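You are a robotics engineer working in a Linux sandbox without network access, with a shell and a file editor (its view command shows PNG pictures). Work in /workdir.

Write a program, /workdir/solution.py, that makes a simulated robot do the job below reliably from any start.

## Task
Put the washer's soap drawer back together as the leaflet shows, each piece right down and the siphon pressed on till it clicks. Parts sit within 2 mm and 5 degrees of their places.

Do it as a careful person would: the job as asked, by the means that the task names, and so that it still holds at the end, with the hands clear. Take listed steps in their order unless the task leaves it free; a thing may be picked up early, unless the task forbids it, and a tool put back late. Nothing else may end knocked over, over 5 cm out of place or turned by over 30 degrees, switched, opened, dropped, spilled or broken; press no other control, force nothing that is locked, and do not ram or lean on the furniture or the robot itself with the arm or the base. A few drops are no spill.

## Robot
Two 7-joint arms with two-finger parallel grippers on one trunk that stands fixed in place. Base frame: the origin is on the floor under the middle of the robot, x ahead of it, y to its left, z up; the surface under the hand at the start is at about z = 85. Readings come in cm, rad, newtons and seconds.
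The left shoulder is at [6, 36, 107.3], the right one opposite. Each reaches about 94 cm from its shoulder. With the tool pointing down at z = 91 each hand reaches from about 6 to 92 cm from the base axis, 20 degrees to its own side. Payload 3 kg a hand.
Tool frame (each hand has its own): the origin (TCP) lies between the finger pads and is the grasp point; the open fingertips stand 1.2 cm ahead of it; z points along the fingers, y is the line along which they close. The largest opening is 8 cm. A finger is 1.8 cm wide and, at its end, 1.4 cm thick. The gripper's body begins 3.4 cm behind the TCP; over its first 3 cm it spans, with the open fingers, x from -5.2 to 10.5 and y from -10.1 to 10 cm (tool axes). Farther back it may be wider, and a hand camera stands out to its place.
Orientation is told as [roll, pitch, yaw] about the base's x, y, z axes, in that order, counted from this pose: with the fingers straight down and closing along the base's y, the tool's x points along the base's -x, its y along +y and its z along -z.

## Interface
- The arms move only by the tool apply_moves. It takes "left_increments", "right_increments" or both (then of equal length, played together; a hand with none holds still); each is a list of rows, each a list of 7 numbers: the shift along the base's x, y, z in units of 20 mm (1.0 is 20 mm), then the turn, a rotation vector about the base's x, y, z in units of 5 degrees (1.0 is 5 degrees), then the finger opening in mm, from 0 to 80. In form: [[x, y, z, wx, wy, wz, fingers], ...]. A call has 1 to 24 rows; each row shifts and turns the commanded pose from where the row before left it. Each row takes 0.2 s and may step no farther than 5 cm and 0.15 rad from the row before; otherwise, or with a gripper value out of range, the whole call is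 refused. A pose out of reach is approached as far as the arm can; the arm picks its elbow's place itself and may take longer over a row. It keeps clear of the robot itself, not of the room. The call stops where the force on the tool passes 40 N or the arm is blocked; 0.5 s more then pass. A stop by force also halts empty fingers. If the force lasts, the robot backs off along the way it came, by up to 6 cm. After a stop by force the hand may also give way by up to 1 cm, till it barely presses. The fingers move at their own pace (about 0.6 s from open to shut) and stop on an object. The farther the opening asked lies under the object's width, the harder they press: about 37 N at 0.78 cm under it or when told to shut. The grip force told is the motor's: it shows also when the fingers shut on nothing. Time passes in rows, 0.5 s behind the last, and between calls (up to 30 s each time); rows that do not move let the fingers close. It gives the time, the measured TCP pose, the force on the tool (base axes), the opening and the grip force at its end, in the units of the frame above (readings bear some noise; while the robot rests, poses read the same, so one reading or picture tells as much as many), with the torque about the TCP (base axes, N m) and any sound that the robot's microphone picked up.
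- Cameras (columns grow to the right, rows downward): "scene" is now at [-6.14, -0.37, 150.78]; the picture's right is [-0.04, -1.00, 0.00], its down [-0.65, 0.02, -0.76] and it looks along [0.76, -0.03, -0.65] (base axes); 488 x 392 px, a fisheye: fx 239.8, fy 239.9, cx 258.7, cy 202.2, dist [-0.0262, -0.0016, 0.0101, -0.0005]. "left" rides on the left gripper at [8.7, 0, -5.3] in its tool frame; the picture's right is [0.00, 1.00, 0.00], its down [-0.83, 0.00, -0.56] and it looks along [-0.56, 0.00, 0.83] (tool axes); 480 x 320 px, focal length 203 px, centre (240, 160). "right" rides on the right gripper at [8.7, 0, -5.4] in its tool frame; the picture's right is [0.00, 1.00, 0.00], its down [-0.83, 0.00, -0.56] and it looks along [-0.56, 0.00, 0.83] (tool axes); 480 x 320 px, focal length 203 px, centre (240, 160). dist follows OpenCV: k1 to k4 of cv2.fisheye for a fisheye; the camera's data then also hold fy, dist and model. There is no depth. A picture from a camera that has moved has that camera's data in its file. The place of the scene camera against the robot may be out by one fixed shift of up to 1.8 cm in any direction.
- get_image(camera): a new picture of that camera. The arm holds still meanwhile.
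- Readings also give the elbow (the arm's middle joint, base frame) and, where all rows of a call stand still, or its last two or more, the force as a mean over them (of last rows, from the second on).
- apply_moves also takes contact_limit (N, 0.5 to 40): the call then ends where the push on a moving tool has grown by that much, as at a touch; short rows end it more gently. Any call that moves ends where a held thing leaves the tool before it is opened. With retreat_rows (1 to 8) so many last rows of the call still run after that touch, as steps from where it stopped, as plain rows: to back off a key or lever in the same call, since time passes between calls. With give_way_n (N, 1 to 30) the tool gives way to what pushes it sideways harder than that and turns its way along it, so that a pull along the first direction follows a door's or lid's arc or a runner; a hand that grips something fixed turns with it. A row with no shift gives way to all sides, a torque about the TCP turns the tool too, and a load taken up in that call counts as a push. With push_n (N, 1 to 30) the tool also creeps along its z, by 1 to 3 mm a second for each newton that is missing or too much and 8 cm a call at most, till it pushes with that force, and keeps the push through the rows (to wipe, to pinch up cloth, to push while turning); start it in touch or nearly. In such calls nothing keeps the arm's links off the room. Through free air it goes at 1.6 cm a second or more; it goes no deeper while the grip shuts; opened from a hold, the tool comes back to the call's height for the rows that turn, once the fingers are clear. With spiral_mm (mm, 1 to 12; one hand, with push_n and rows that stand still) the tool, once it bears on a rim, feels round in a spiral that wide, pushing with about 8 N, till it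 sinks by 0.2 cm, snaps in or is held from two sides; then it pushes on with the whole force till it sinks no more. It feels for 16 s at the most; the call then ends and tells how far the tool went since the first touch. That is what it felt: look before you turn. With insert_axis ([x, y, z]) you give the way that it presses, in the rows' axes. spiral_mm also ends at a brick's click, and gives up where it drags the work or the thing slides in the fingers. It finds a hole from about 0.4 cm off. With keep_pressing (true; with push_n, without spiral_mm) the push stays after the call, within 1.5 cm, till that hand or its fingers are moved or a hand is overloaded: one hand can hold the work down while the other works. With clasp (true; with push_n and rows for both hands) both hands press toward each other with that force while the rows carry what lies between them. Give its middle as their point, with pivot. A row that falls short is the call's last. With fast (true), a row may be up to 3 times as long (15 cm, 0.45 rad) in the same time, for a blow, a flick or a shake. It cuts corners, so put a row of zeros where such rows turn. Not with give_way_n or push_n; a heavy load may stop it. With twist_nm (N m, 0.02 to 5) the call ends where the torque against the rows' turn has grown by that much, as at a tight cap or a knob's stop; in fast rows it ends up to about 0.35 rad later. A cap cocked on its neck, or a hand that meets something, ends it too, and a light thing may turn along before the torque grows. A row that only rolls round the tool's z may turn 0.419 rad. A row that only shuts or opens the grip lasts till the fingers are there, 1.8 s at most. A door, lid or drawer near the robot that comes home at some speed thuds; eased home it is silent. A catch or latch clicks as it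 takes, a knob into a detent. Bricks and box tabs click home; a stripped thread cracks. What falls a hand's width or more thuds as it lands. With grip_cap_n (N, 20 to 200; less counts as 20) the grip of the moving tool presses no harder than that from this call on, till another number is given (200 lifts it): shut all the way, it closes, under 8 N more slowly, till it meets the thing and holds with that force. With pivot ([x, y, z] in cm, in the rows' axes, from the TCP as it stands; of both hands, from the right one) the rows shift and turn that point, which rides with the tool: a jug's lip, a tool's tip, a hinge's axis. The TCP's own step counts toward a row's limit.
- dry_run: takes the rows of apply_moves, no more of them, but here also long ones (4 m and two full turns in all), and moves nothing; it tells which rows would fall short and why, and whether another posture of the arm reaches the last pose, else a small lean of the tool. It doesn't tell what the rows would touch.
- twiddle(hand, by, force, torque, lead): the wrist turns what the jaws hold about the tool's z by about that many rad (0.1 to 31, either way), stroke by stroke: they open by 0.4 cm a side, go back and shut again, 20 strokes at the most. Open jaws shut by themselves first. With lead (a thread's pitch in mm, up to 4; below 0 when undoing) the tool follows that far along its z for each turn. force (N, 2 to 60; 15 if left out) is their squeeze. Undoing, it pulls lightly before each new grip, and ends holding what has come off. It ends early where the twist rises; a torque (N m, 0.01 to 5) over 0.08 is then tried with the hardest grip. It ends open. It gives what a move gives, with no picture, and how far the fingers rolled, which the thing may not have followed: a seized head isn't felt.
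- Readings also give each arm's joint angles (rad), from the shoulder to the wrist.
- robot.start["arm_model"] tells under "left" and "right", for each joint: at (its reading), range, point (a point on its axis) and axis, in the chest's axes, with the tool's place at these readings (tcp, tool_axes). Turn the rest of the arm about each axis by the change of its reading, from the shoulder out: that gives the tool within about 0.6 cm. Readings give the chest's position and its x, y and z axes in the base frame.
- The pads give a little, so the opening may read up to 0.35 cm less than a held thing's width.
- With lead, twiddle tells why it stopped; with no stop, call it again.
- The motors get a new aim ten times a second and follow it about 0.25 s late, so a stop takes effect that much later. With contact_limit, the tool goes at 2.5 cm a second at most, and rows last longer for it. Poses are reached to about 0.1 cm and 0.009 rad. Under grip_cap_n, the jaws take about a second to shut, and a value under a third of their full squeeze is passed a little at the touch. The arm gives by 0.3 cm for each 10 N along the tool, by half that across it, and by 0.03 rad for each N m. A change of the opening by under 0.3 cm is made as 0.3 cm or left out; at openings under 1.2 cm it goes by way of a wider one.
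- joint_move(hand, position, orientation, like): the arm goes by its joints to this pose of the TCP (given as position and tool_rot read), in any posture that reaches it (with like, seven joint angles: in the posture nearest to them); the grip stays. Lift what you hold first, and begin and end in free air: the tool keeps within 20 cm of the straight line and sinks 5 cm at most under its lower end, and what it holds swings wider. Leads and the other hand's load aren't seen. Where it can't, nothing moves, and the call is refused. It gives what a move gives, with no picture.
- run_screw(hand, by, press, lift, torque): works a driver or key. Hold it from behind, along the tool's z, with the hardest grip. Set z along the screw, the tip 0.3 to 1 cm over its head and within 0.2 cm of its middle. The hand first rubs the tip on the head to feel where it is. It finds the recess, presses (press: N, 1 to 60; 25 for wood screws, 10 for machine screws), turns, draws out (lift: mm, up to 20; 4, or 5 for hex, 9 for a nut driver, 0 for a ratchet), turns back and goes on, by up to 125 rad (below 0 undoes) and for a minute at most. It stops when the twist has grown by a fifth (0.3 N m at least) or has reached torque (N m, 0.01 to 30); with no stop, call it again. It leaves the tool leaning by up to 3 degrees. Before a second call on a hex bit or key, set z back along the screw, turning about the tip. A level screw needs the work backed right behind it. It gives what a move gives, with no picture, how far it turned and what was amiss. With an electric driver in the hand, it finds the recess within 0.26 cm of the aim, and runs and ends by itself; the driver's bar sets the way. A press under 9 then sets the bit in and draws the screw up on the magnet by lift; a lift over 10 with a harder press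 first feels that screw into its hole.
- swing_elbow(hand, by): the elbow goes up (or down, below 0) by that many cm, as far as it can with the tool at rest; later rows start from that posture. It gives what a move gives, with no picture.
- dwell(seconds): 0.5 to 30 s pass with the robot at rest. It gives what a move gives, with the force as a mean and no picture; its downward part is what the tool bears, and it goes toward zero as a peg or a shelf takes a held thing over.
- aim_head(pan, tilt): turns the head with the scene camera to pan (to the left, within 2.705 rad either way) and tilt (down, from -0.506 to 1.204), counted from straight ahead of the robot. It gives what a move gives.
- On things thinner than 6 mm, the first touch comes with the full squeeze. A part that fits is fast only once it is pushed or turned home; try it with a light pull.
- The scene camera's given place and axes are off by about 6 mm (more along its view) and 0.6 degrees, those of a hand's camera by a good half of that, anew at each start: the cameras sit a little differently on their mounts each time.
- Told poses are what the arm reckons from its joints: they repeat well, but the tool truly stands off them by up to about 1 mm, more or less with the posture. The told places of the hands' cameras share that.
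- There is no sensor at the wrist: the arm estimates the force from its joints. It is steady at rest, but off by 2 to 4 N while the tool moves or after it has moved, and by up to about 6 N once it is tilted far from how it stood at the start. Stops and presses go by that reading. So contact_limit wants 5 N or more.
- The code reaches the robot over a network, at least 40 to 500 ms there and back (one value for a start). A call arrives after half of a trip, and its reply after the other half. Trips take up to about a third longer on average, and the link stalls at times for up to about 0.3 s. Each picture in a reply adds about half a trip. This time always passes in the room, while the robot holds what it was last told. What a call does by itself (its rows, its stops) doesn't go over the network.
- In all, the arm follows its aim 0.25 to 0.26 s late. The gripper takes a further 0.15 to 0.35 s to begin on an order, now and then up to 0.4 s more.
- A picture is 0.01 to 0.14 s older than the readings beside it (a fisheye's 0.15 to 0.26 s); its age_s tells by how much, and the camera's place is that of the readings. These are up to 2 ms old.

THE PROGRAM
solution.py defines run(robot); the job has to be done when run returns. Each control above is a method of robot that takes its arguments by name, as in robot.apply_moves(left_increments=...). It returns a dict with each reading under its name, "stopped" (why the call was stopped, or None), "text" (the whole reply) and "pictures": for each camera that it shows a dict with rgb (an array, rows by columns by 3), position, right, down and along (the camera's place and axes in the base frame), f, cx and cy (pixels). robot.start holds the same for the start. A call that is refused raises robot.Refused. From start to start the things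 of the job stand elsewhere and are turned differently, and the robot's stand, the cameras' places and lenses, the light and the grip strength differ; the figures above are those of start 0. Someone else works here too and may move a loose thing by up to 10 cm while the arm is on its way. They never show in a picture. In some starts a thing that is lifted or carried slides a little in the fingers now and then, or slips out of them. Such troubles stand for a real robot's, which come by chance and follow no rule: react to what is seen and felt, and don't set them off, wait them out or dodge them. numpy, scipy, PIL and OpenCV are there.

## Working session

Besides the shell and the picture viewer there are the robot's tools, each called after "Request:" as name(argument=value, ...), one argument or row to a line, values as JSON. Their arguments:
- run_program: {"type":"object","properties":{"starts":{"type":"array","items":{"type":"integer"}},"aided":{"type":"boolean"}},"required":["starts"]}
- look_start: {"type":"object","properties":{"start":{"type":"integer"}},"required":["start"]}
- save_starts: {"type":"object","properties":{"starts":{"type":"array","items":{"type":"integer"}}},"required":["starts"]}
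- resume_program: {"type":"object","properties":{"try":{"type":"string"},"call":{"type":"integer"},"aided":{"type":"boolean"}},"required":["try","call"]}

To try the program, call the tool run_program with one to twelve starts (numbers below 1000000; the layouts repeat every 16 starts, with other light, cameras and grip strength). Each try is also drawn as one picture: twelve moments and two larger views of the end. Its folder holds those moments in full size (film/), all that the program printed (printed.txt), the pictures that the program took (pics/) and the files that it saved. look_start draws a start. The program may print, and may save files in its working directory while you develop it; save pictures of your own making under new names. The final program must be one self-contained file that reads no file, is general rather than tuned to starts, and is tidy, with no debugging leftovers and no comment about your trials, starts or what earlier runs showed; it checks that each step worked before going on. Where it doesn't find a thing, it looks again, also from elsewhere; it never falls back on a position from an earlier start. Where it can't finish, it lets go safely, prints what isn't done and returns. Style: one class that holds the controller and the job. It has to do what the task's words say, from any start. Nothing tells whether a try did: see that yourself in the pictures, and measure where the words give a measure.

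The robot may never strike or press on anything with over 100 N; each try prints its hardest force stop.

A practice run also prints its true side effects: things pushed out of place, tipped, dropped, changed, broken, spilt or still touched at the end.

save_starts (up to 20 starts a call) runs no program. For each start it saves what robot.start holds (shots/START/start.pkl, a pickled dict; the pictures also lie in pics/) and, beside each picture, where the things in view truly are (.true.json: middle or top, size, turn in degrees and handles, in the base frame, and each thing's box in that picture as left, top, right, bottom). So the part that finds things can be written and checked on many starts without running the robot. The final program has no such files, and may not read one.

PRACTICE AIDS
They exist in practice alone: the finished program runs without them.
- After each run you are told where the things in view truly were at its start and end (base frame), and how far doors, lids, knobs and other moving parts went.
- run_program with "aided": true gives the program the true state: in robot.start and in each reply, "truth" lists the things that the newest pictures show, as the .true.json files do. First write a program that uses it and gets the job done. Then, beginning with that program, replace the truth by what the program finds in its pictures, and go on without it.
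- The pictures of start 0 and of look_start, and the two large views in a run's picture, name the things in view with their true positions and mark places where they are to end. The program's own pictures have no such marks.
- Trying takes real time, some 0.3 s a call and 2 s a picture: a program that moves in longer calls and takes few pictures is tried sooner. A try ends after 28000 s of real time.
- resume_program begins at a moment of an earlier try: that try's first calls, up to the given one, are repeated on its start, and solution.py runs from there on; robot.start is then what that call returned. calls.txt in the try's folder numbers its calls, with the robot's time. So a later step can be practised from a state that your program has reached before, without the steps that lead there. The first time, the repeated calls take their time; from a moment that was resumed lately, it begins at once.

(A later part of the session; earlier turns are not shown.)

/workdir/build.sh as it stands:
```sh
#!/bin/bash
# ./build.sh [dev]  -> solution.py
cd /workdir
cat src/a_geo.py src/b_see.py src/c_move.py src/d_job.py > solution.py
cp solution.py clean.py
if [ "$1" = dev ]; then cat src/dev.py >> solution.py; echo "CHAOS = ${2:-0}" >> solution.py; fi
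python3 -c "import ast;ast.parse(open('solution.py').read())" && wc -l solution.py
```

View /workdir/v/a.png

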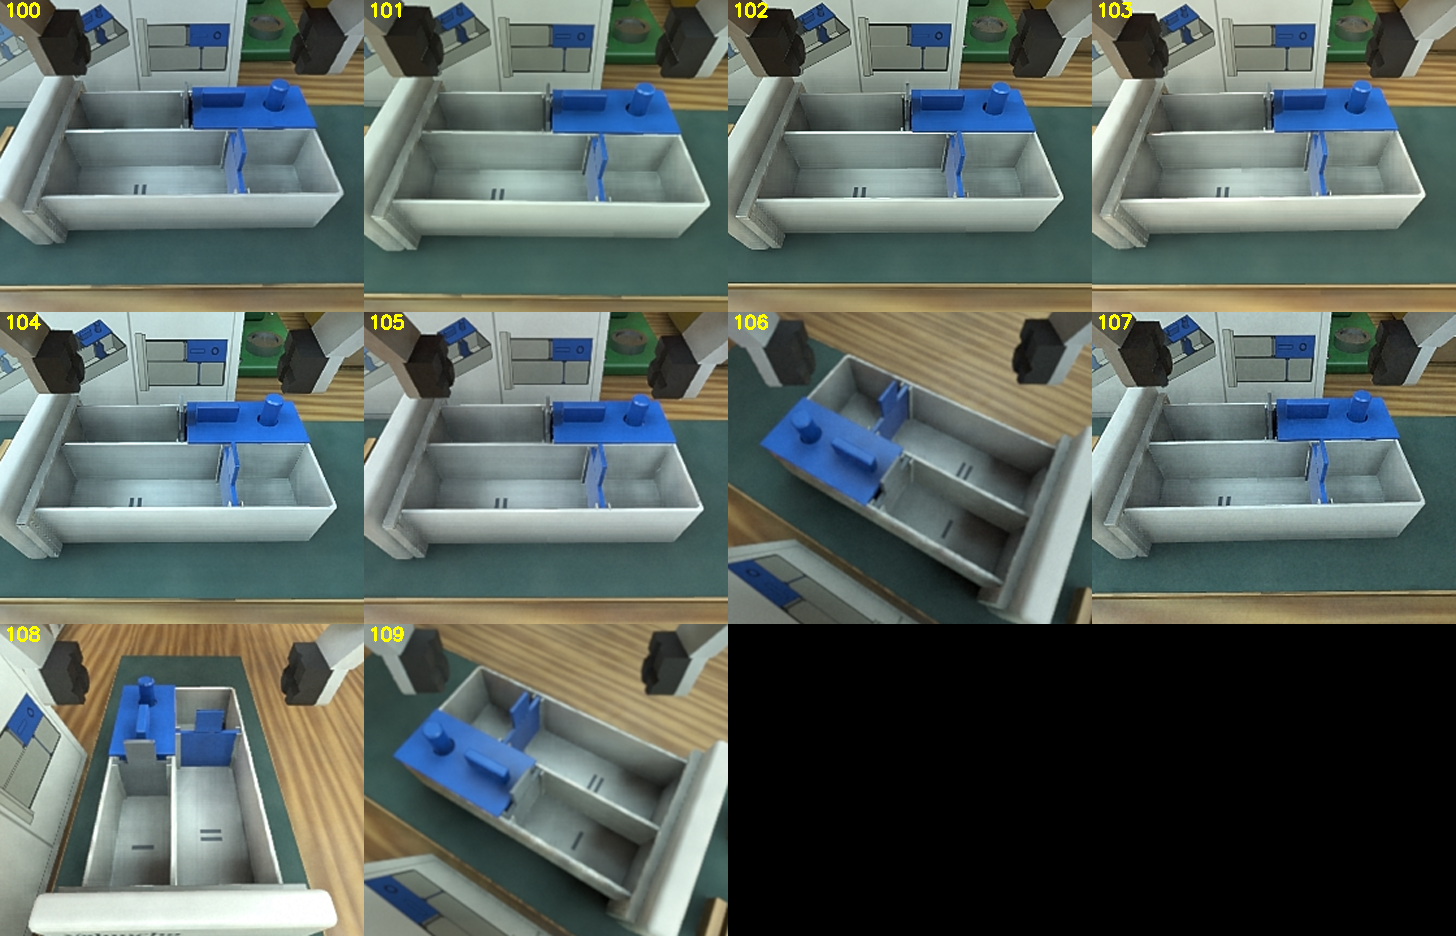

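Request:
run_program(
  starts=[110,111,112,113,114,115,50001,73202,314166,600010,777772,901232],
  aided=false,
)

```text
start 110: the program ran to its end; ended at 832 s after 426 calls; force stops 0; side effects: none; picture: runs/021_start110/film.png
truly, at the start (base frame, cm): liquid gate middle [65.3, 11.5, 89.4], turned -90.0 degrees; drawer divider middle [73.8, 11.5, 89.4], turned -90.0 degrees; softener cover middle [62.9, -24.4, 87.3], turned -111.0 degrees; drawer front middle [63.7, 18.2, 89.6], turned 115.0 degrees; softener siphon middle [79.3, -26.2, 87.0], turned 3.0 degrees; laundry brush middle [66.0, 33.0, 87.1], turned -80.0 degrees; laundry soap bar middle [66.0, 50.0, 86.7], turned -75.0 degrees; leaflet middle [86.7, 10.0, 99.7], turned -90.0 degrees
truly, at the end (base frame, cm): liquid gate middle [68.2, -8.7, 89.8], turned -89.0 degrees; drawer divider middle [73.5, -5.2, 89.8], turned -89.0 degrees; softener cover middle [73.6, -10.3, 91.7], turned -90.0 degrees; drawer front middle [70.7, 8.5, 88.1], turned -90.0 degrees; softener siphon middle [73.6, -12.4, 90.1], turned 165.0 degrees; laundry brush middle [66.0, 33.0, 87.1], turned -80.0 degrees; button blank middle [66.0, -53.0, 85.9], turned -90.0 degrees; laundry soap bar middle [66.0, 50.0, 86.7], turned -75.0 degrees; button blank middle [66.0, -57.0, 85.9], turned -90.0 degrees; button tray middle [68.0, -57.0, 86.2], turned -90.0 degrees; button blank middle [66.0, -61.0, 85.9], turned -90.0 degrees; belt buckle middle [70.5, -54.0, 85.7], turned -90.0 degrees; belt buckle middle [70.5, -60.0, 85.7], turned -90.0 degrees; ink pad middle [66.5, -73.0, 85.8], turned -90.0 degrees; plastic jug middle [68.0, 65.9, 91.3], turned 90.0 degrees
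truly, parts that move: button press lever turns from 0 (shut) to 45 (open) degrees: -0 at the start, -0 to -0 on the way, -0 at the end; press ram slides from 0 (shut) to 52 (open) mm: -0 at the start, -0 to -0 on the way, -0 at the end; ultrasonic timer turns from 0 (shut) to 270 (open) degrees: 0 at the start, 0 to 0 on the way, 0 at the end; sealer arm turns from -28 (shut) to 0 (open) degrees: -28 at the start, -28 to -28 on the way, -28 at the end; printer switch turns from 0 (shut) to 50 (open) degrees: -0 at the start, -0 to -0 on the way, -0 at the end
Setback: the cover has slipped out of the fingers.
Setback: the front has not gone home.
Setback: the front is not to be made out between the fingers.
Setback: the front has slipped out of the fingers.
Setback: there is no way to take the front.
Setback: there is no way to take the front.
Giving up: there is no way to take the front.
Not done: front.

start 111: the program ran to its end; ended at 1096 s after 504 calls; force stops 0; side effects: none; picture: runs/021_start111/film.png
truly, at the start (base frame, cm): liquid gate middle [60.3, 16.5, 89.4], turned -90.0 degrees; drawer divider middle [68.8, 16.5, 89.4], turned -90.0 degrees; softener cover middle [70.3, -27.7, 87.2], turned -16.0 degrees; drawer front middle [61.4, 19.5, 89.6], turned 92.0 degrees; softener siphon middle [60.9, -15.2, 87.0], turned 130.0 degrees; leaflet middle [81.7, 15.0, 99.7], turned -90.0 degrees; laundry brush middle [61.0, 38.0, 87.1], turned -80.0 degrees; button blank middle [61.0, -48.0, 85.9], turned -90.0 degrees; soap drawer shell middle [65.5, -0.2, 88.6], turned -90.0 degrees; drawer kit board middle [65.5, 1.0, 86.2], turned -90.0 degrees; belt buckle middle [65.5, -49.0, 85.7], turned -90.0 degrees; button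 blank middle [61.0, -52.0, 85.9], turned -90.0 degrees; print key middle [91.0, 42.0, 95.7], slid to -0.0 (shut 0.0, open 0.3); button tray middle [63.0, -52.0, 86.2], turned -90.0 degrees; button press lever middle [89.3, -15.1, 114.2], turned to -0.0 degrees (shut 0.0, open 45.0); button blank middle [61.0, -56.0, 85.9], turned -90.0 degrees
truly, at the end (base frame, cm): liquid gate middle [63.1, -3.8, 89.8], turned -89.0 degrees; drawer divider middle [68.4, -0.2, 89.8], turned -89.0 degrees; softener cover middle [68.5, -5.3, 91.7], turned -89.0 degrees; drawer front middle [65.2, 10.3, 89.8], turned -89.0 degrees; softener siphon middle [68.5, -7.4, 90.1], turned -176.0 degrees; laundry brush middle [61.0, 38.0, 87.1], turned -80.0 degrees; button blank middle [61.0, -48.0, 85.9], turned -90.0 degrees; button blank middle [61.0, -52.0, 85.9], turned -90.0 degrees; button blank middle [61.0, -56.0, 85.9], turned -90.0 degrees; button tray middle [63.0, -52.0, 86.2], turned -90.0 degrees; belt buckle middle [65.5, -49.0, 85.7], turned -90.0 degrees; laundry soap bar middle [61.0, 55.0, 86.7], turned -75.0 degrees; belt buckle middle [65.5, -55.0, 85.7], turned -90.0 degrees; ink pad middle [61.5, -68.0, 85.8], turned -90.0 degrees; plastic jug middle [63.0, 70.9, 91.3], turned 90.0 degrees; paid stamp middle [61.0, -78.0, 88.9], turned -90.0 degrees
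truly, parts that move: print key slides from 0 (shut) to 3 (open) mm: -0 at the start, -0 to -0 on the way, -0 at the end; button press lever turns from 0 (shut) to 45 (open) degrees: -0 at the start, -0 to -0 on the way, -0 at the end; laundry scale tare button slides from 0 (shut) to 2 (open) mm: -0 at the start, -0 to -0 on the way, -0 at the end; press ram slides from 0 (shut) to 52 (open) mm: -0 at the start, -0 to -0 on the way, -0 at the end; ultrasonic timer turns from 0 (shut) to 270 (open) degrees: 0 at the start, 0 to 0 on the way, 0 at the end; sealer arm turns from -28 (shut) to 0 (open) degrees: -28 at the start, -28 to -28 on the way, -28 at the end; till drawer slides from 0 (shut) to 140 (open) mm: 0 at the start, 0 to 0 on the way, 0 at the end
Setback: the front has not gone home.
The drawer is back together.

start 112: the program ran to its end; ended at 634 s after 306 calls; force stops 0; side effects: none; picture: runs/021_start112/film.png
truly, at the start (base frame, cm): liquid gate middle [50.3, 11.5, 89.4], turned -90.0 degrees; drawer divider middle [58.8, 11.5, 89.4], turned -90.0 degrees; softener cover middle [66.2, -31.9, 86.8], turned 20.0 degrees; drawer front middle [49.9, 19.7, 89.6], turned 135.0 degrees; softener siphon middle [53.3, -25.0, 87.0], turned 168.0 degrees; leaflet middle [71.7, 10.0, 99.7], turned -90.0 degrees; laundry brush middle [51.0, 33.0, 87.1], turned -80.0 degrees; soap drawer shell middle [55.5, -5.2, 88.6], turned -90.0 degrees; button press lever middle [79.3, -20.1, 114.2], turned to -0.0 degrees (shut 0.0, open 45.0); drawer kit board middle [55.5, -4.0, 86.2], turned -90.0 degrees; printer switch middle [81.3, 43.0, 96.5], turned to -0.0 degrees (shut 0.0, open 50.0); press ram middle [80.0, -17.0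, 99.8], slid to -0.0 (shut 0.0, open 5.2); button blank middle [51.0, -53.0, 85.9], turned -90.0 degrees; ultrasonic timer middle [75.7, -41.5, 89.6], turned to 0.0 degrees (shut 0.0, open 270.0); belt buckle middle [55.5, -54.0, 85.7], turned -90.0 degrees; laundry soap bar middle [51.0, 50.0, 86.7], turned -75.0 degrees
truly, at the end (base frame, cm): liquid gate middle [53.1, -8.7, 89.8], turned -90.0 degrees; drawer divider middle [58.4, -5.2, 89.8], turned -90.0 degrees; softener cover middle [66.2, -31.9, 86.8], turned 21.0 degrees; drawer front middle [49.9, 19.7, 89.6], turned 135.0 degrees; softener siphon middle [57.1, -10.9, 87.4], turned 2.0 degrees; laundry brush middle [51.0, 33.0, 87.1], turned -80.0 degrees; button blank middle [51.0, -53.0, 85.9], turned -90.0 degrees; laundry soap bar middle [51.0, 50.0, 86.7], turned -75.0 degrees; button blank middle [51.0, -57.0, 85.9], turned -90.0 degrees; button tray middle [53.0, -57.0, 86.2], turned -90.0 degrees; button blank middle [51.0, -61.0, 85.9], turned -90.0 degrees; belt buckle middle [55.5, -54.0, 85.7], turned -90.0 degrees; belt buckle middle [55.5, -60.0, 85.7], turned -90.0 degrees; ink pad middle [51.5, -73.0, 85.8], turned -90.0 degrees; plastic jug middle [53.0, 65.9, 91.3], turned 90.0 degrees; ultrasonic timer middle [75.7, -41.5, 89.6], turned to 0.0 degrees (shut 0.0, open 270.0)
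truly, parts that move: button press lever turns from 0 (shut) to 45 (open) degrees: -0 at the start, -0 to -0 on the way, -0 at the end; printer switch turns from 0 (shut) to 50 (open) degrees: -0 at the start, -0 to -0 on the way, -0 at the end; press ram slides from 0 (shut) to 52 (open) mm: -0 at the start, -0 to -0 on the way, -0 at the end; ultrasonic timer turns from 0 (shut) to 270 (open) degrees: 0 at the start, 0 to 0 on the way, 0 at the end; laundry scale tare button slides from 0 (shut) to 2 (open) mm: -0 at the start, -0 to -0 on the way, -0 at the end; sealer arm turns from -28 (shut) to 0 (open) degrees: -28 at the start, -28 to -28 on the way, -28 at the end; till key 1 slides from 0 (shut) to 3 (open) mm: -0 at the start, -0 to -0 on the way, -0 at the end
Setback: the siphon has slipped out of the fingers.
Setback: the siphon has slipped out of the fingers.
Setback: there is no way to take the siphon.
Setback: there is no way to take the siphon.
Giving up: there is no way to take the siphon.
Not done: siphon, cover, front.

start 113: the program ran to its end; ended at 1017 s after 488 calls; force stops 0; side effects: none; picture: runs/021_start113/film.png
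truly, at the start (base frame, cm): liquid gate middle [75.3, 21.5, 89.4], turned -90.0 degrees; drawer divider middle [83.8, 21.5, 89.4], turned -90.0 degrees; softener cover middle [75.2, -11.9, 87.3], turned -46.0 degrees; drawer front middle [81.3, 28.7, 89.6], turned -49.0 degrees; softener siphon middle [81.5, -20.8, 87.0], turned 6.0 degrees; laundry brush middle [76.0, 43.0, 87.1], turned -80.0 degrees; button blank middle [76.0, -43.0, 85.9], turned -90.0 degrees; soap drawer shell middle [80.5, 4.8, 88.6], turned -90.0 degrees; button blank middle [76.0, -47.0, 85.9], turned -90.0 degrees; drawer kit board middle [80.5, 6.0, 86.2], turned -90.0 degrees; belt buckle middle [80.5, -44.0, 85.7], turned -90.0 degrees; button tray middle [78.0, -47.0, 86.2], turned -90.0 degrees; laundry soap bar middle [76.0, 60.0, 86.7], turned -75.0 degrees
truly, at the end (base frame, cm): liquid gate middle [78.2, 1.2, 89.8], turned -90.0 degrees; drawer divider middle [83.5, 4.7, 89.8], turned -90.0 degrees; softener cover middle [83.5, -0.5, 91.7], turned -89.0 degrees; drawer front middle [80.5, 15.3, 89.8], turned -90.0 degrees; softener siphon middle [83.5, -2.4, 90.1], turned 142.0 degrees; laundry brush middle [76.0, 43.0, 87.1], turned -80.0 degrees; button blank middle [76.0, -43.0, 85.9], turned -90.0 degrees; laundry soap bar middle [76.0, 60.0, 86.7], turned -75.0 degrees; button blank middle [76.0, -47.0, 85.9], turned -90.0 degrees; button blank middle [76.0, -51.0, 85.9], turned -90.0 degrees; button tray middle [78.0, -47.0, 86.2], turned -90.0 degrees; belt buckle middle [80.5, -44.0, 85.7], turned -90.0 degrees; belt buckle middle [80.5, -50.0, 85.7], turned -90.0 degrees; ink pad middle [76.5, -63.0, 85.8], turned -90.0 degrees; plastic jug middle [78.0,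 75.9, 91.3], turned 90.0 degrees
truly, parts that move: button press lever turns from 0 (shut) to 45 (open) degrees: -0 at the start, -0 to -0 on the way, -0 at the end; press ram slides from 0 (shut) to 52 (open) mm: -0 at the start, -0 to -0 on the way, -0 at the end; ultrasonic timer turns from 0 (shut) to 270 (open) degrees: 0 at the start, 0 to 0 on the way, 0 at the end; till key 2 slides from 0 (shut) to 3 (open) mm: -0 at the start, -0 to -0 on the way, -0 at the end; till key 3 slides from 0 (shut) to 3 (open) mm: -0 at the start, -0 to -0 on the way, -0 at the end; sealer arm turns from -28 (shut) to 0 (open) degrees: -28 at the start, -28 to -28 on the way, -28 at the end; till key 4 slides from 0 (shut) to 3 (open) mm: -0 at the start, -0 to -0 on the way, -0 at the end; printer switch turns from 0 (shut) to 50 (open) degrees: -0 at the start, -0 to -0 on the way, -0 at the end
Setback: the gate has slipped out of the fingers.
Setback: the siphon has slipped out of the fingers.
The drawer is back together.

start 114: the program ran to its end; ended at 584 s after 314 calls; force stops 0; side effects: none; picture: runs/021_start114/film.png
truly, at the start (base frame, cm): liquid gate middle [65.3, 21.5, 89.4], turned -90.0 degrees; drawer divider middle [73.8, 21.5, 89.4], turned -90.0 degrees; softener cover middle [64.1, -22.9, 87.2], turned -51.0 degrees; drawer front middle [72.5, 28.9, 89.6], turned -56.0 degrees; softener siphon middle [78.9, -4.5, 87.0], turned 86.0 degrees; button press lever middle [94.3, -10.1, 114.2], turned to -0.0 degrees (shut 0.0, open 45.0); laundry brush middle [66.0, 43.0, 87.1], turned -80.0 degrees; press ram middle [95.0, -7.0, 99.8], slid to -0.0 (shut 0.0, open 5.2); soap drawer shell middle [70.5, 4.8, 88.6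], turned -90.0 degrees; leaflet middle [86.7, 20.0, 99.7], turned -90.0 degrees; ultrasonic timer middle [90.7, -31.5, 89.6], turned to 0.0 degrees (shut 0.0, open 270.0); drawer kit board middle [70.5, 6.0, 86.2], turned -90.0 degrees; button blank middle [66.0, -43.0, 85.9], turned -90.0 degrees; belt buckle middle [70.5, -44.0, 85.7], turned -90.0 degrees; button blank middle [66.0, -47.0, 85.9], turned -90.0 degrees; button tray middle [68.0, -47.0, 86.2], turned -90.0 degrees
truly, at the end (base frame, cm): liquid gate middle [68.1, 1.2, 89.8], turned -90.0 degrees; drawer divider middle [73.4, 4.7, 89.8], turned -90.0 degrees; softener cover middle [73.3, -0.4, 91.7], turned -90.0 degrees; drawer front middle [70.4, 15.3, 89.8], turned -90.0 degrees; softener siphon middle [73.4, -2.4, 90.1], turned 177.0 degrees; laundry brush middle [66.0, 43.0, 87.1], turned -80.0 degrees; button blank middle [66.0, -43.0, 85.9], turned -90.0 degrees; laundry soap bar middle [66.0, 60.0, 86.7], turned -75.0 degrees; button blank middle [66.0, -47.0, 85.9], turned -90.0 degrees; button tray middle [68.0, -47.0, 86.2], turned -90.0 degrees; button blank middle [66.0, -51.0, 85.9], turned -90.0 degrees; belt buckle middle [70.5, -44.0, 85.7], turned -90.0 degrees; belt buckle middle [70.5, -50.0, 85.7], turned -90.0 degrees; ink pad middle [66.5, -63.0, 85.8], turned -90.0 degrees; plastic jug middle [68.0, 75.9, 91.3], turned 90.0 degrees
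truly, parts that move: button press lever turns from 0 (shut) to 45 (open) degrees: -0 at the start, -0 to -0 on the way, -0 at the end; press ram slides from 0 (shut) to 52 (open) mm: -0 at the start, -0 to -0 on the way, -0 at the end; ultrasonic timer turns from 0 (shut) to 270 (open) degrees: 0 at the start, 0 to 0 on the way, 0 at the end; laundry scale tare button slides from 0 (shut) to 2 (open) mm: -0 at the start, -0 to -0 on the way, -0 at the end; printer switch turns from 0 (shut) to 50 (open) degrees: -0 at the start, -0 to -0 on the way, -0 at the end; sealer arm turns from -28 (shut) to 0 (open) degrees: -28 at the start, -28 to -28 on the way, -28 at the end
The drawer is back together.

start 115: the program ran to its end; ended at 846 s after 378 calls; force stops 0; side effects: none; picture: runs/021_start115/film.png
truly, at the start (base frame, cm): liquid gate middle [65.3, 11.5, 89.4], turned -90.0 degrees; drawer divider middle [73.8, 11.5, 89.4], turned -90.0 degrees; softener cover middle [63.3, -31.2, 87.4], turned 46.0 degrees; drawer front middle [62.3, 20.7, 89.6], turned -68.0 degrees; softener siphon middle [87.3, -27.5, 85.9], turned -11.0 degrees; laundry brush middle [66.0, 33.0, 87.1], turned -80.0 degrees; leaflet middle [86.7, 10.0, 99.7], turned -90.0 degrees; laundry soap bar middle [66.0, 50.0, 86.7], turned -75.0 degrees; soap drawer shell middle [70.5, -5.2, 88.6], turned -90.0 degrees; print key middle [96.0, 37.0, 95.7], slid to -0.0 (shut 0.0, open 0.3); button press lever middle [94.3, -20.1, 114.2], turned to -0.0 degrees (shut 0.0, open 45.0); printer switch middle [96.3, 43.0, 96.5], turned to -0.0 degrees (shut 0.0, open 50.0); drawer kit board middle [70.5, -4.0, 86.2], turned -90.0 degrees
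truly, at the end (base frame, cm): liquid gate middle [68.1, -8.6, 89.8], turned -90.0 degrees; drawer divider middle [73.5, -5.1, 89.8], turned -89.0 degrees; softener cover middle [73.5, -10.3, 91.7], turned -90.0 degrees; drawer front middle [70.5, 5.3, 89.8], turned -90.0 degrees; softener siphon middle [73.5, -12.4, 90.1], turned 18.0 degrees; laundry brush middle [66.0, 33.0, 87.1], turned -80.0 degrees; button blank middle [66.0, -53.0, 85.9], turned -90.0 degrees; laundry soap bar middle [66.0, 50.0, 86.7], turned -75.0 degrees; button blank middle [66.0, -57.0, 85.9], turned -90.0 degrees; button tray middle [68.0, -57.0, 86.2], turned -90.0 degrees; button blank middle [66.0, -61.0, 85.9], turned -90.0 degrees; belt buckle middle [70.5, -54.0, 85.7], turned -90.0 degrees; belt buckle middle [70.5, -60.0, 85.7], turned -90.0 degrees; ink pad middle [66.5, -73.0, 85.8], turned -90.0 degrees; plastic jug middle [68.0, 65.9, 91.3], turned 90.0 degrees
truly, parts that move: print key slides from 0 (shut) to 3 (open) mm: -0 at the start, -0 to -0 on the way, -0 at the end; button press lever turns from 0 (shut) to 45 (open) degrees: -0 at the start, -0 to -0 on the way, -0 at the end; printer switch turns from 0 (shut) to 50 (open) degrees: -0 at the start, -0 to -0 on the way, -0 at the end; laundry scale tare button slides from 0 (shut) to 2 (open) mm: -0 at the start, -0 to -0 on the way, -0 at the end; press ram slides from 0 (shut) to 52 (open) mm: -0 at the start, -0 to -0 on the way, -0 at the end; ultrasonic timer turns from 0 (shut) to 270 (open) degrees: 0 at the start, 0 to 0 on the way, 0 at the end; sealer arm turns from -28 (shut) to 0 (open) degrees: -28 at the start, -28 to -28 on the way, -28 at the end; till drawer slides from 0 (shut) to 140 (open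) mm: 0 at the start, 0 to 0 on the way, 0 at the end
Setback: the cover has slipped out of the fingers.
The drawer is back together.

start 50001: the program ran to its end; ended at 693 s after 345 calls; force stops 0; side effects: none; picture: runs/021_start50001/film.png
truly, at the start (base frame, cm): liquid gate middle [75.3, 21.5, 89.4], turned -90.0 degrees; drawer divider middle [83.8, 21.5, 89.4], turned -90.0 degrees; softener cover middle [75.2, -11.9, 87.3], turned -46.0 degrees; drawer front middle [81.3, 28.7, 89.6], turned -49.0 degrees; softener siphon middle [81.5, -20.8, 87.0], turned 6.0 degrees; laundry brush middle [76.0, 43.0, 87.1], turned -80.0 degrees
truly, at the end (base frame, cm): liquid gate middle [78.2, 1.2, 89.8], turned -90.0 degrees; drawer divider middle [83.5, 4.7, 89.8], turned -90.0 degrees; softener cover middle [83.4, -0.4, 91.7], turned -90.0 degrees; drawer front middle [80.5, 15.2, 89.8], turned -90.0 degrees; softener siphon middle [83.5, -2.5, 90.1], turned 160.0 degrees; laundry brush middle [76.0, 43.0, 87.1], turned -80.0 degrees; button blank middle [76.0, -43.0, 85.9], turned -90.0 degrees; laundry soap bar middle [76.0, 60.0, 86.7], turned -75.0 degrees; button blank middle [76.0, -47.0, 85.9], turned -90.0 degrees; button blank middle [76.0, -51.0, 85.9], turned -90.0 degrees; button tray middle [78.0, -47.0, 86.2], turned -90.0 degrees; belt buckle middle [80.5, -44.0, 85.7], turned -90.0 degrees; belt buckle middle [80.5, -50.0, 85.7], turned -90.0 degrees; ink pad middle [76.5, -63.0, 85.8], turned -90.0 degrees
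truly, parts that move: button press lever turns from 0 (shut) to 45 (open) degrees: -0 at the start, -0 to -0 on the way, -0 at the end; press ram slides from 0 (shut) to 52 (open) mm: -0 at the start, -0 to -0 on the way, -0 at the end; ultrasonic timer turns from 0 (shut) to 270 (open) degrees: 0 at the start, 0 to 0 on the way, 0 at the end; sealer arm turns from -28 (shut) to 0 (open) degrees: -28 at the start, -28 to -28 on the way, -28 at the end; printer switch turns from 0 (shut) to 50 (open) degrees: -0 at the start, -0 to -0 on the way, -0 at the end; laundry scale tare button slides from 0 (shut) to 2 (open) mm: -0 at the start, -0 to -0 on the way, -0 at the end
The drawer is back together.

start 73202: the program ran to its end; ended at 609 s after 364 calls; force stops 0; side effects: none; picture: runs/021_start73202/film.png
truly, at the start (base frame, cm): liquid gate middle [65.3, 21.5, 89.4], turned -90.0 degrees; drawer divider middle [73.8, 21.5, 89.4], turned -90.0 degrees; softener cover middle [64.1, -22.9, 87.2], turned -51.0 degrees; drawer front middle [72.5, 28.9, 89.6], turned -56.0 degrees; softener siphon middle [78.9, -4.5, 87.0], turned 86.0 degrees; laundry brush middle [66.0, 43.0, 87.1], turned -80.0 degrees; button press lever middle [94.3, -10.1, 114.2], turned to -0.0 degrees (shut 0.0, open 45.0); soap drawer shell middle [70.5, 4.8, 88.6], turned -90.0 degrees; laundry soap bar middle [66.0, 60.0, 86.7], turned -75.0 degrees; press ram middle [95.0, -7.0, 99.8], slid to -0.0 (shut 0.0, open 5.2); drawer kit board middle [70.5, 6.0, 86.2], turned -90.0 degrees; leaflet middle [86.7, 20.0, 99.7], turned -90.0 degrees
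truly, at the end (base frame, cm): liquid gate middle [68.2, 1.2, 89.8], turned -89.0 degrees; drawer divider middle [73.4, 4.9, 89.8], turned -88.0 degrees; softener cover middle [73.5, -0.3, 91.7], turned -88.0 degrees; drawer front middle [70.2, 15.3, 89.8], turned -89.0 degrees; softener siphon middle [73.6, -2.3, 90.1], turned -168.0 degrees; laundry brush middle [66.0, 43.0, 87.1], turned -80.0 degrees; button blank middle [66.0, -43.0, 85.9], turned -90.0 degrees; laundry soap bar middle [66.0, 60.0, 86.7], turned -75.0 degrees; button blank middle [66.0, -47.0, 85.9], turned -90.0 degrees; button tray middle [68.0, -47.0, 86.2], turned -90.0 degrees; button blank middle [66.0, -51.0, 85.9], turned -90.0 degrees; belt buckle middle [70.5, -44.0, 85.7], turned -90.0 degrees; belt buckle middle [70.5, -50.0, 85.7], turned -90.0 degrees; ink pad middle [66.5, -63.0, 85.8], turned -90.0 degrees; plastic jug middle [68.0, 75.9, 91.3], turned 90.0 degrees
truly, parts that move: button press lever turns from 0 (shut) to 45 (open) degrees: -0 at the start, -0 to -0 on the way, -0 at the end; press ram slides from 0 (shut) to 52 (open) mm: -0 at the start, -0 to -0 on the way, -0 at the end; laundry scale tare button slides from 0 (shut) to 2 (open) mm: -0 at the start, -0 to -0 on the way, -0 at the end; sealer arm turns from -28 (shut) to 0 (open) degrees: -28 at the start, -28 to -28 on the way, -28 at the end; ultrasonic timer turns from 0 (shut) to 270 (open) degrees: 0 at the start, 0 to 0 on the way, 0 at the end; printer switch turns from 0 (shut) to 50 (open) degrees: -0 at the start, -0 to -0 on the way, -0 at the end
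Setback: the front has not gone home.
The drawer is back together.

start 314166: the program ran to its end; ended at 997 s after 488 calls; force stops 0; side effects: none; picture: runs/021_start314166/film.png
truly, at the start (base frame, cm): liquid gate middle [65.3, 11.5, 89.4], turned -90.0 degrees; drawer divider middle [73.8, 11.5, 89.4], turned -90.0 degrees; softener cover middle [68.2, -31.3, 87.3], turned -23.0 degrees; drawer front middle [75.7, 21.7, 89.6], turned 170.0 degrees; softener siphon middle [85.5, -17.4, 85.9], turned -129.0 degrees; laundry brush middle [66.0, 33.0, 87.1], turned -80.0 degrees; button press lever middle [94.3, -20.1, 114.2], turned to -0.0 degrees (shut 0.0, open 45.0); laundry soap bar middle [66.0, 50.0, 86.7], turned -75.0 degrees; leaflet middle [86.7, 10.0, 99.7], turned -90.0 degrees; soap drawer shell middle [70.5, -5.2, 88.6], turned -90.0 degrees; press ram middle [95.0, -17.0, 99.8], slid to -0.0 (shut 0.0, open 5.2); drawer kit board middle [70.5, -4.0, 86.2], turned -90.0 degrees
truly, at the end (base frame, cm): liquid gate middle [68.3, -8.8, 89.8], turned -90.0 degrees; drawer divider middle [73.6, -5.2, 89.8], turned -90.0 degrees; softener cover middle [73.6, -10.3, 91.7], turned -90.0 degrees; drawer front middle [70.5, 5.2, 89.8], turned -90.0 degrees; softener siphon middle [73.6, -12.4, 90.1], turned 63.0 degrees; laundry brush middle [66.0, 33.0, 87.1], turned -80.0 degrees; button blank middle [66.0, -53.0, 85.9], turned -90.0 degrees; laundry soap bar middle [66.0, 50.0, 86.7], turned -75.0 degrees; button blank middle [66.0, -57.0, 85.9], turned -90.0 degrees; button tray middle [68.0, -57.0, 86.2], turned -90.0 degrees; button blank middle [66.0, -61.0, 85.9], turned -90.0 degrees; belt buckle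 middle [70.5, -54.0, 85.7], turned -90.0 degrees; belt buckle middle [70.5, -60.0, 85.7], turned -90.0 degrees; ink pad middle [66.5, -73.0, 85.8], turned -90.0 degrees; plastic jug middle [68.0, 65.9, 91.3], turned 90.0 degrees
truly, parts that move: button press lever turns from 0 (shut) to 45 (open) degrees: -0 at the start, -0 to -0 on the way, -0 at the end; press ram slides from 0 (shut) to 52 (open) mm: -0 at the start, -0 to -0 on the way, -0 at the end; laundry scale tare button slides from 0 (shut) to 2 (open) mm: -0 at the start, -0 to -0 on the way, -0 at the end; ultrasonic timer turns from 0 (shut) to 270 (open) degrees: 0 at the start, 0 to 0 on the way, 0 at the end; sealer arm turns from -28 (shut) to 0 (open) degrees: -28 at the start, -28 to -28 on the way, -28 at the end; printer switch turns from 0 (shut) to 50 (open) degrees: -0 at the start, -0 to -0 on the way, -0 at the end; till drawer slides from 0 (shut) to 140 (open) mm: 0 at the start, 0 to 0 on the way, 0 at the end; till key 1 slides from 0 (shut) to 3 (open) mm: -0 at the start, -0 to -0 on the way, -0 at the end
Setback: the right hand was stopped: out of reach.
The drawer is back together.

start 600010: the program ran to its end; ended at 584 s after 275 calls; force stops 1, the hardest at 40 N; side effects: none; picture: runs/021_start600010/film.png
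truly, at the start (base frame, cm): liquid gate middle [60.3, 21.5, 89.4], turned -90.0 degrees; drawer divider middle [68.8, 21.5, 89.4], turned -90.0 degrees; softener cover middle [57.0, -16.8, 87.3], turned -136.0 degrees; drawer front middle [62.6, 26.1, 89.6], turned 78.0 degrees; softener siphon middle [67.6, -16.4, 87.0], turned -171.0 degrees; laundry brush middle [61.0, 43.0, 87.1], turned -80.0 degrees; leaflet middle [81.7, 20.0, 99.7], turned -90.0 degrees; laundry soap bar middle [61.0, 60.0, 86.7], turned -75.0 degrees; print key middle [91.0, 47.0, 95.7], slid to -0.0 (shut 0.0, open 0.3); soap drawer shell middle [65.5, 4.8, 88.6], turned -90.0 degrees; drawer kit board middle [65.5, 6.0, 86.2], turned -90.0 degrees; printer switch middle [91.3, 53.0, 96.5], turned to -0.0 degrees (shut 0.0, open 50.0); button press lever middle [89.3, -10.1, 114.2], turned to -0.0 degrees (shut 0.0, open 45.0); laundry scale tare button middle [78.7, 64.6, 88.1], slid to -0.0 (shut 0.0, open 0.2)
truly, at the end (base frame, cm): liquid gate middle [63.1, 1.3, 89.8], turned -90.0 degrees; drawer divider middle [68.4, 4.8, 89.8], turned -90.0 degrees; softener cover middle [57.0, -16.8, 87.3], turned -136.0 degrees; drawer front middle [45.4, 28.0, 88.5], turned 78.0 degrees; softener siphon middle [50.2, 1.4, 85.9], turned 3.0 degrees; laundry brush middle [61.0, 43.0, 87.1], turned -80.0 degrees; button blank middle [61.0, -43.0, 85.9], turned -90.0 degrees; laundry soap bar middle [61.0, 60.0, 86.7], turned -75.0 degrees; button blank middle [61.0, -47.0, 85.9], turned -90.0 degrees; button tray middle [63.0, -47.0, 86.2], turned -90.0 degrees; button blank middle [61.0, -51.0, 85.9], turned -90.0 degrees; belt buckle middle [65.5, -44.0, 85.7], turned -90.0 degrees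; belt buckle middle [65.5, -50.0, 85.7], turned -90.0 degrees; ink pad middle [61.5, -63.0, 85.8], turned -90.0 degrees; plastic jug middle [63.0, 75.9, 91.3], turned 90.0 degrees; ultrasonic timer middle [85.7, -31.5, 89.6], turned to 0.0 degrees (shut 0.0, open 270.0)
truly, parts that move: print key slides from 0 (shut) to 3 (open) mm: -0 at the start, -0 to -0 on the way, -0 at the end; printer switch turns from 0 (shut) to 50 (open) degrees: -0 at the start, -0 to -0 on the way, -0 at the end; button press lever turns from 0 (shut) to 45 (open) degrees: -0 at the start, -0 to -0 on the way, -0 at the end; laundry scale tare button slides from 0 (shut) to 2 (open) mm: -0 at the start, -0 to -0 on the way, -0 at the end; press ram slides from 0 (shut) to 52 (open) mm: -0 at the start, -0 to -0 on the way, -0 at the end; ultrasonic timer turns from 0 (shut) to 270 (open) degrees: 0 at the start, 0 to 0 on the way, 0 at the end; sealer arm turns from -28 (shut) to 0 (open) degrees: -28 at the start, -28 to -28 on the way, -28 at the end; sealer heat dial turns from 0 (shut) to 240 (open) degrees: 0 at the start, 0 to 0 on the way, 0 at the end
Setback: not where it was: siphon.
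Setback: the left hand missed the siphon.
Setback: the left hand missed the siphon.
Setback: the left hand missed the siphon.
Setback: there is no place to lay the siphon down.
Setback: there is no place to lay the siphon down.
Setback: there is no place to lay the siphon down.
Setback: there is no place to lay the siphon down.
Setback: there is no place to lay the siphon down.
Setback: there is no place to lay the siphon down.
Setback: there is no place to lay the siphon down.
Setback: there is no place to lay the siphon down.
Setback: there is no place to lay the siphon down.
Setback: there is no place to lay the siphon down.
Setback: there is no place to lay the siphon down.
Setback: there is no place to lay the siphon down.
Setback: there is no place to lay the siphon down.
Setback: there is no place to lay the siphon down.
Setback: there is no place to lay the siphon down.
Setback: there is no place to lay the siphon down.
Setback: there is no place to lay the siphon down.
Setback: there is no place to lay the siphon down.
Setback: there is no place to lay the siphon down.
Setback: there is no place to lay the siphon down.
Setback: there is no place to lay the siphon down.
Setback: there is no place to lay the siphon down.
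Setback: there is no place to lay the siphon down.
Setback: there is no place to lay the siphon down.
Setback: there is no place to lay the siphon down.
Setback: there is no place to lay the siphon down.
Setback: there is no place to lay the siphon down.
Setback: there is no place to lay the siphon down.
Setback: there is no place to lay the siphon down.
Setback: there is no place to lay the siphon down.
Setback: there is no place to lay the siphon down.
Setback: there is no place to lay the siphon down.
Setback: there is no place to lay the siphon down.
Setback: there is no place to lay the siphon down.
Setback: there is no place to lay the siphon down.
Setback: there is no place to lay the siphon down.
Setback: there is no place to lay the siphon down.
Setback: there is no place to lay the siphon down.
Setback: there is no place to lay the siphon down.
Setback: there is no place to lay the siphon down.
Setback: there is no place to lay the siphon down.
Setback: there is no place to lay the siphon down.
Giving up: no way was found to fit the siphon.
Setback: there is no place to lay the siphon down.
Not done: siphon, cover, front.

start 777772: the program ran to its end; ended at 1043 s after 508 calls; force stops 1, the hardest at 40 N; side effects: none; picture: runs/021_start777772/film.png
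truly, at the start (base frame, cm): liquid gate middle [60.3, 11.5, 89.4], turned -90.0 degrees; drawer divider middle [68.8, 11.5, 89.4], turned -90.0 degrees; softener cover middle [62.2, -30.1, 87.3], turned 41.0 degrees; drawer front middle [65.4, 8.4, 89.6], turned -94.0 degrees; softener siphon middle [71.5, -18.6, 87.0], turned -130.0 degrees; button press lever middle [89.3, -20.1, 114.2], turned to -0.0 degrees (shut 0.0, open 45.0); soap drawer shell middle [65.5, -5.2, 88.6], turned -90.0 degrees; press ram middle [90.0, -17.0, 99.8], slid to -0.0 (shut 0.0, open 5.2); drawer kit board middle [65.5, -4.0, 86.2], turned -90.0 degrees; leaflet middle [81.7, 10.0, 99.7], turned -90.0 degrees; laundry brush middle [61.0, 33.0, 87.1], turned -80.0 degrees; ultrasonic timer middle [85.7, -41.5, 89.6], turned to 0.0 degrees (shut 0.0, open 270.0); button blank middle [61.0, -53.0, 85.9], turned -90.0 degrees; belt buckle middle [65.5, -54.0, 85.7], turned -90.0 degrees; button blank middle [61.0, -57.0, 85.9], turned -90.0 degrees; button tray middle [63.0, -57.0, 86.2], turned -90.0 degrees
truly, at the end (base frame, cm): liquid gate middle [63.0, -8.7, 89.8], turned 90.0 degrees; drawer divider middle [68.3, -5.2, 89.8], turned -90.0 degrees; softener cover middle [68.3, -10.3, 91.7], turned -90.0 degrees; drawer front middle [65.3, 5.4, 89.8], turned -90.0 degrees; softener siphon middle [68.2, -12.4, 90.1], turned -15.0 degrees; laundry brush middle [61.0, 33.0, 87.1], turned -80.0 degrees; button blank middle [61.0, -53.0, 85.9], turned -90.0 degrees; laundry soap bar middle [61.0, 50.0, 86.7], turned -75.0 degrees; button blank middle [61.0, -57.0, 85.9], turned -90.0 degrees; button tray middle [63.0, -57.0, 86.2], turned -90.0 degrees; button blank middle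 [61.0, -61.0, 85.9], turned -90.0 degrees; belt buckle middle [65.5, -54.0, 85.7], turned -90.0 degrees; belt buckle middle [65.5, -60.0, 85.7], turned -90.0 degrees; ink pad middle [61.5, -73.0, 85.8], turned -90.0 degrees; plastic jug middle [63.0, 65.9, 91.3], turned 90.0 degrees; ultrasonic timer middle [85.7, -41.5, 89.6], turned to 0.0 degrees (shut 0.0, open 270.0)
truly, parts that move: button press lever turns from 0 (shut) to 45 (open) degrees: -0 at the start, -0 to -0 on the way, -0 at the end; press ram slides from 0 (shut) to 52 (open) mm: -0 at the start, -0 to -0 on the way, -0 at the end; ultrasonic timer turns from 0 (shut) to 270 (open) degrees: 0 at the start, 0 to 0 on the way, 0 at the end; laundry scale tare button slides from 0 (shut) to 2 (open) mm: -0 at the start, -0 to -0 on the way, -0 at the end; printer switch turns from 0 (shut) to 50 (open) degrees: -0 at the start, -0 to -0 on the way, -0 at the end; till key 2 slides from 0 (shut) to 3 (open) mm: -0 at the start, -0 to -0 on the way, -0 at the end; sealer arm turns from -28 (shut) to 0 (open) degrees: -28 at the start, -28 to -28 on the way, -28 at the end
Setback: the gate has slipped out of the fingers.
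Setback: the gate has slipped out of the fingers.
Setback: the left hand missed the siphon.
Setback: the siphon has slid, and the hands would meet.
The drawer is back together.

start 901232: the program ran to its end; ended at 897 s after 493 calls; force stops 0; side effects: none; picture: runs/021_start901232/film.png
truly, at the start (base frame, cm): liquid gate middle [50.3, 11.5, 89.4], turned -90.0 degrees; drawer divider middle [58.8, 11.5, 89.4], turned -90.0 degrees; softener cover middle [66.2, -31.9, 86.8], turned 20.0 degrees; drawer front middle [49.9, 19.7, 89.6], turned 135.0 degrees; softener siphon middle [53.3, -25.0, 87.0], turned 168.0 degrees; button press lever middle [79.3, -20.1, 114.2], turned to -0.0 degrees (shut 0.0, open 45.0); sealer arm middle [80.4, 12.4, 102.1], turned to -28.0 degrees (shut -28.0, open 0.0); leaflet middle [71.7, 10.0, 99.7], turned -90.0 degrees; press ram middle [80.0, -17.0, 99.8], slid to -0.0 (shut 0.0, open 5.2); ultrasonic timer middle [75.7, -41.5, 89.6], turned to 0.0 degrees (shut 0.0, open 270.0); laundry brush middle [51.0, 33.0, 87.1], turned -80.0 degrees; printer switch middle [81.3, 43.0, 96.5], turned to -0.0 degrees (shut 0.0, open 50.0); soap drawer shell middle [55.5, -5.2, 88.6], turned -90.0 degrees; till key 1 middle [82.2, -53.8, 98.7], slid to -0.0 (shut 0.0, open 0.3); till key 4 middle [84.8, -53.8, 98.7], slid to -0.0 (shut 0.0, open 0.3); till key 2 middle [82.2, -56.4, 98.7], slid to -0.0 (shut 0.0, open 0.3)
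truly, at the end (base frame, cm): liquid gate middle [53.2, -8.9, 89.8], turned -89.0 degrees; drawer divider middle [58.5, -5.2, 89.8], turned -90.0 degrees; softener cover middle [58.4, -10.6, 91.7], turned -90.0 degrees; drawer front middle [55.3, 5.2, 89.8], turned -90.0 degrees; softener siphon middle [58.5, -12.5, 90.1], turned 93.0 degrees; laundry brush middle [51.0, 33.0, 87.1], turned -80.0 degrees; button blank middle [51.0, -53.0, 85.9], turned -90.0 degrees; laundry soap bar middle [51.0, 50.0, 86.7], turned -75.0 degrees; button blank middle [51.0, -57.0, 85.9], turned -90.0 degrees; button tray middle [53.0, -57.0, 86.2], turned -90.0 degrees; button blank middle [51.0, -61.0, 85.9], turned -90.0 degrees; belt buckle middle [55.5, -54.0, 85.7], turned -90.0 degrees; belt buckle middle [55.5, -60.0, 85.7], turned -90.0 degrees; ink pad middle [51.5, -73.0, 85.8], turned -90.0 degrees; plastic jug middle [53.0, 65.9, 91.3], turned 90.0 degrees; ultrasonic timer middle [75.7, -41.5, 89.6], turned to 0.0 degrees (shut 0.0, open 270.0)
truly, parts that move: button press lever turns from 0 (shut) to 45 (open) degrees: -0 at the start, -0 to -0 on the way, -0 at the end; sealer arm turns from -28 (shut) to 0 (open) degrees: -28 at the start, -28 to -28 on the way, -28 at the end; press ram slides from 0 (shut) to 52 (open) mm: -0 at the start, -0 to -0 on the way, -0 at the end; ultrasonic timer turns from 0 (shut) to 270 (open) degrees: 0 at the start, 0 to 0 on the way, 0 at the end; printer switch turns from 0 (shut) to 50 (open) degrees: -0 at the start, -0 to -0 on the way, -0 at the end; till key 1 slides from 0 (shut) to 3 (open) mm: -0 at the start, -0 to -0 on the way, -0 at the end; till key 4 slides from 0 (shut) to 3 (open) mm: -0 at the start, -0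 to -0 on the way, -0 at the end; till key 2 slides from 0 (shut) to 3 (open) mm: -0 at the start, -0 to -0 on the way, -0 at the end
Setback: not where it was: siphon.
Setback: the cover has not gone home.
Setback: the cover has slipped out of the fingers.
Setback: the front has not gone home.
The drawer is back together.
```

```bash
cd /workdir && ./build.sh dev 0
```

```text
1849 solution.py
```

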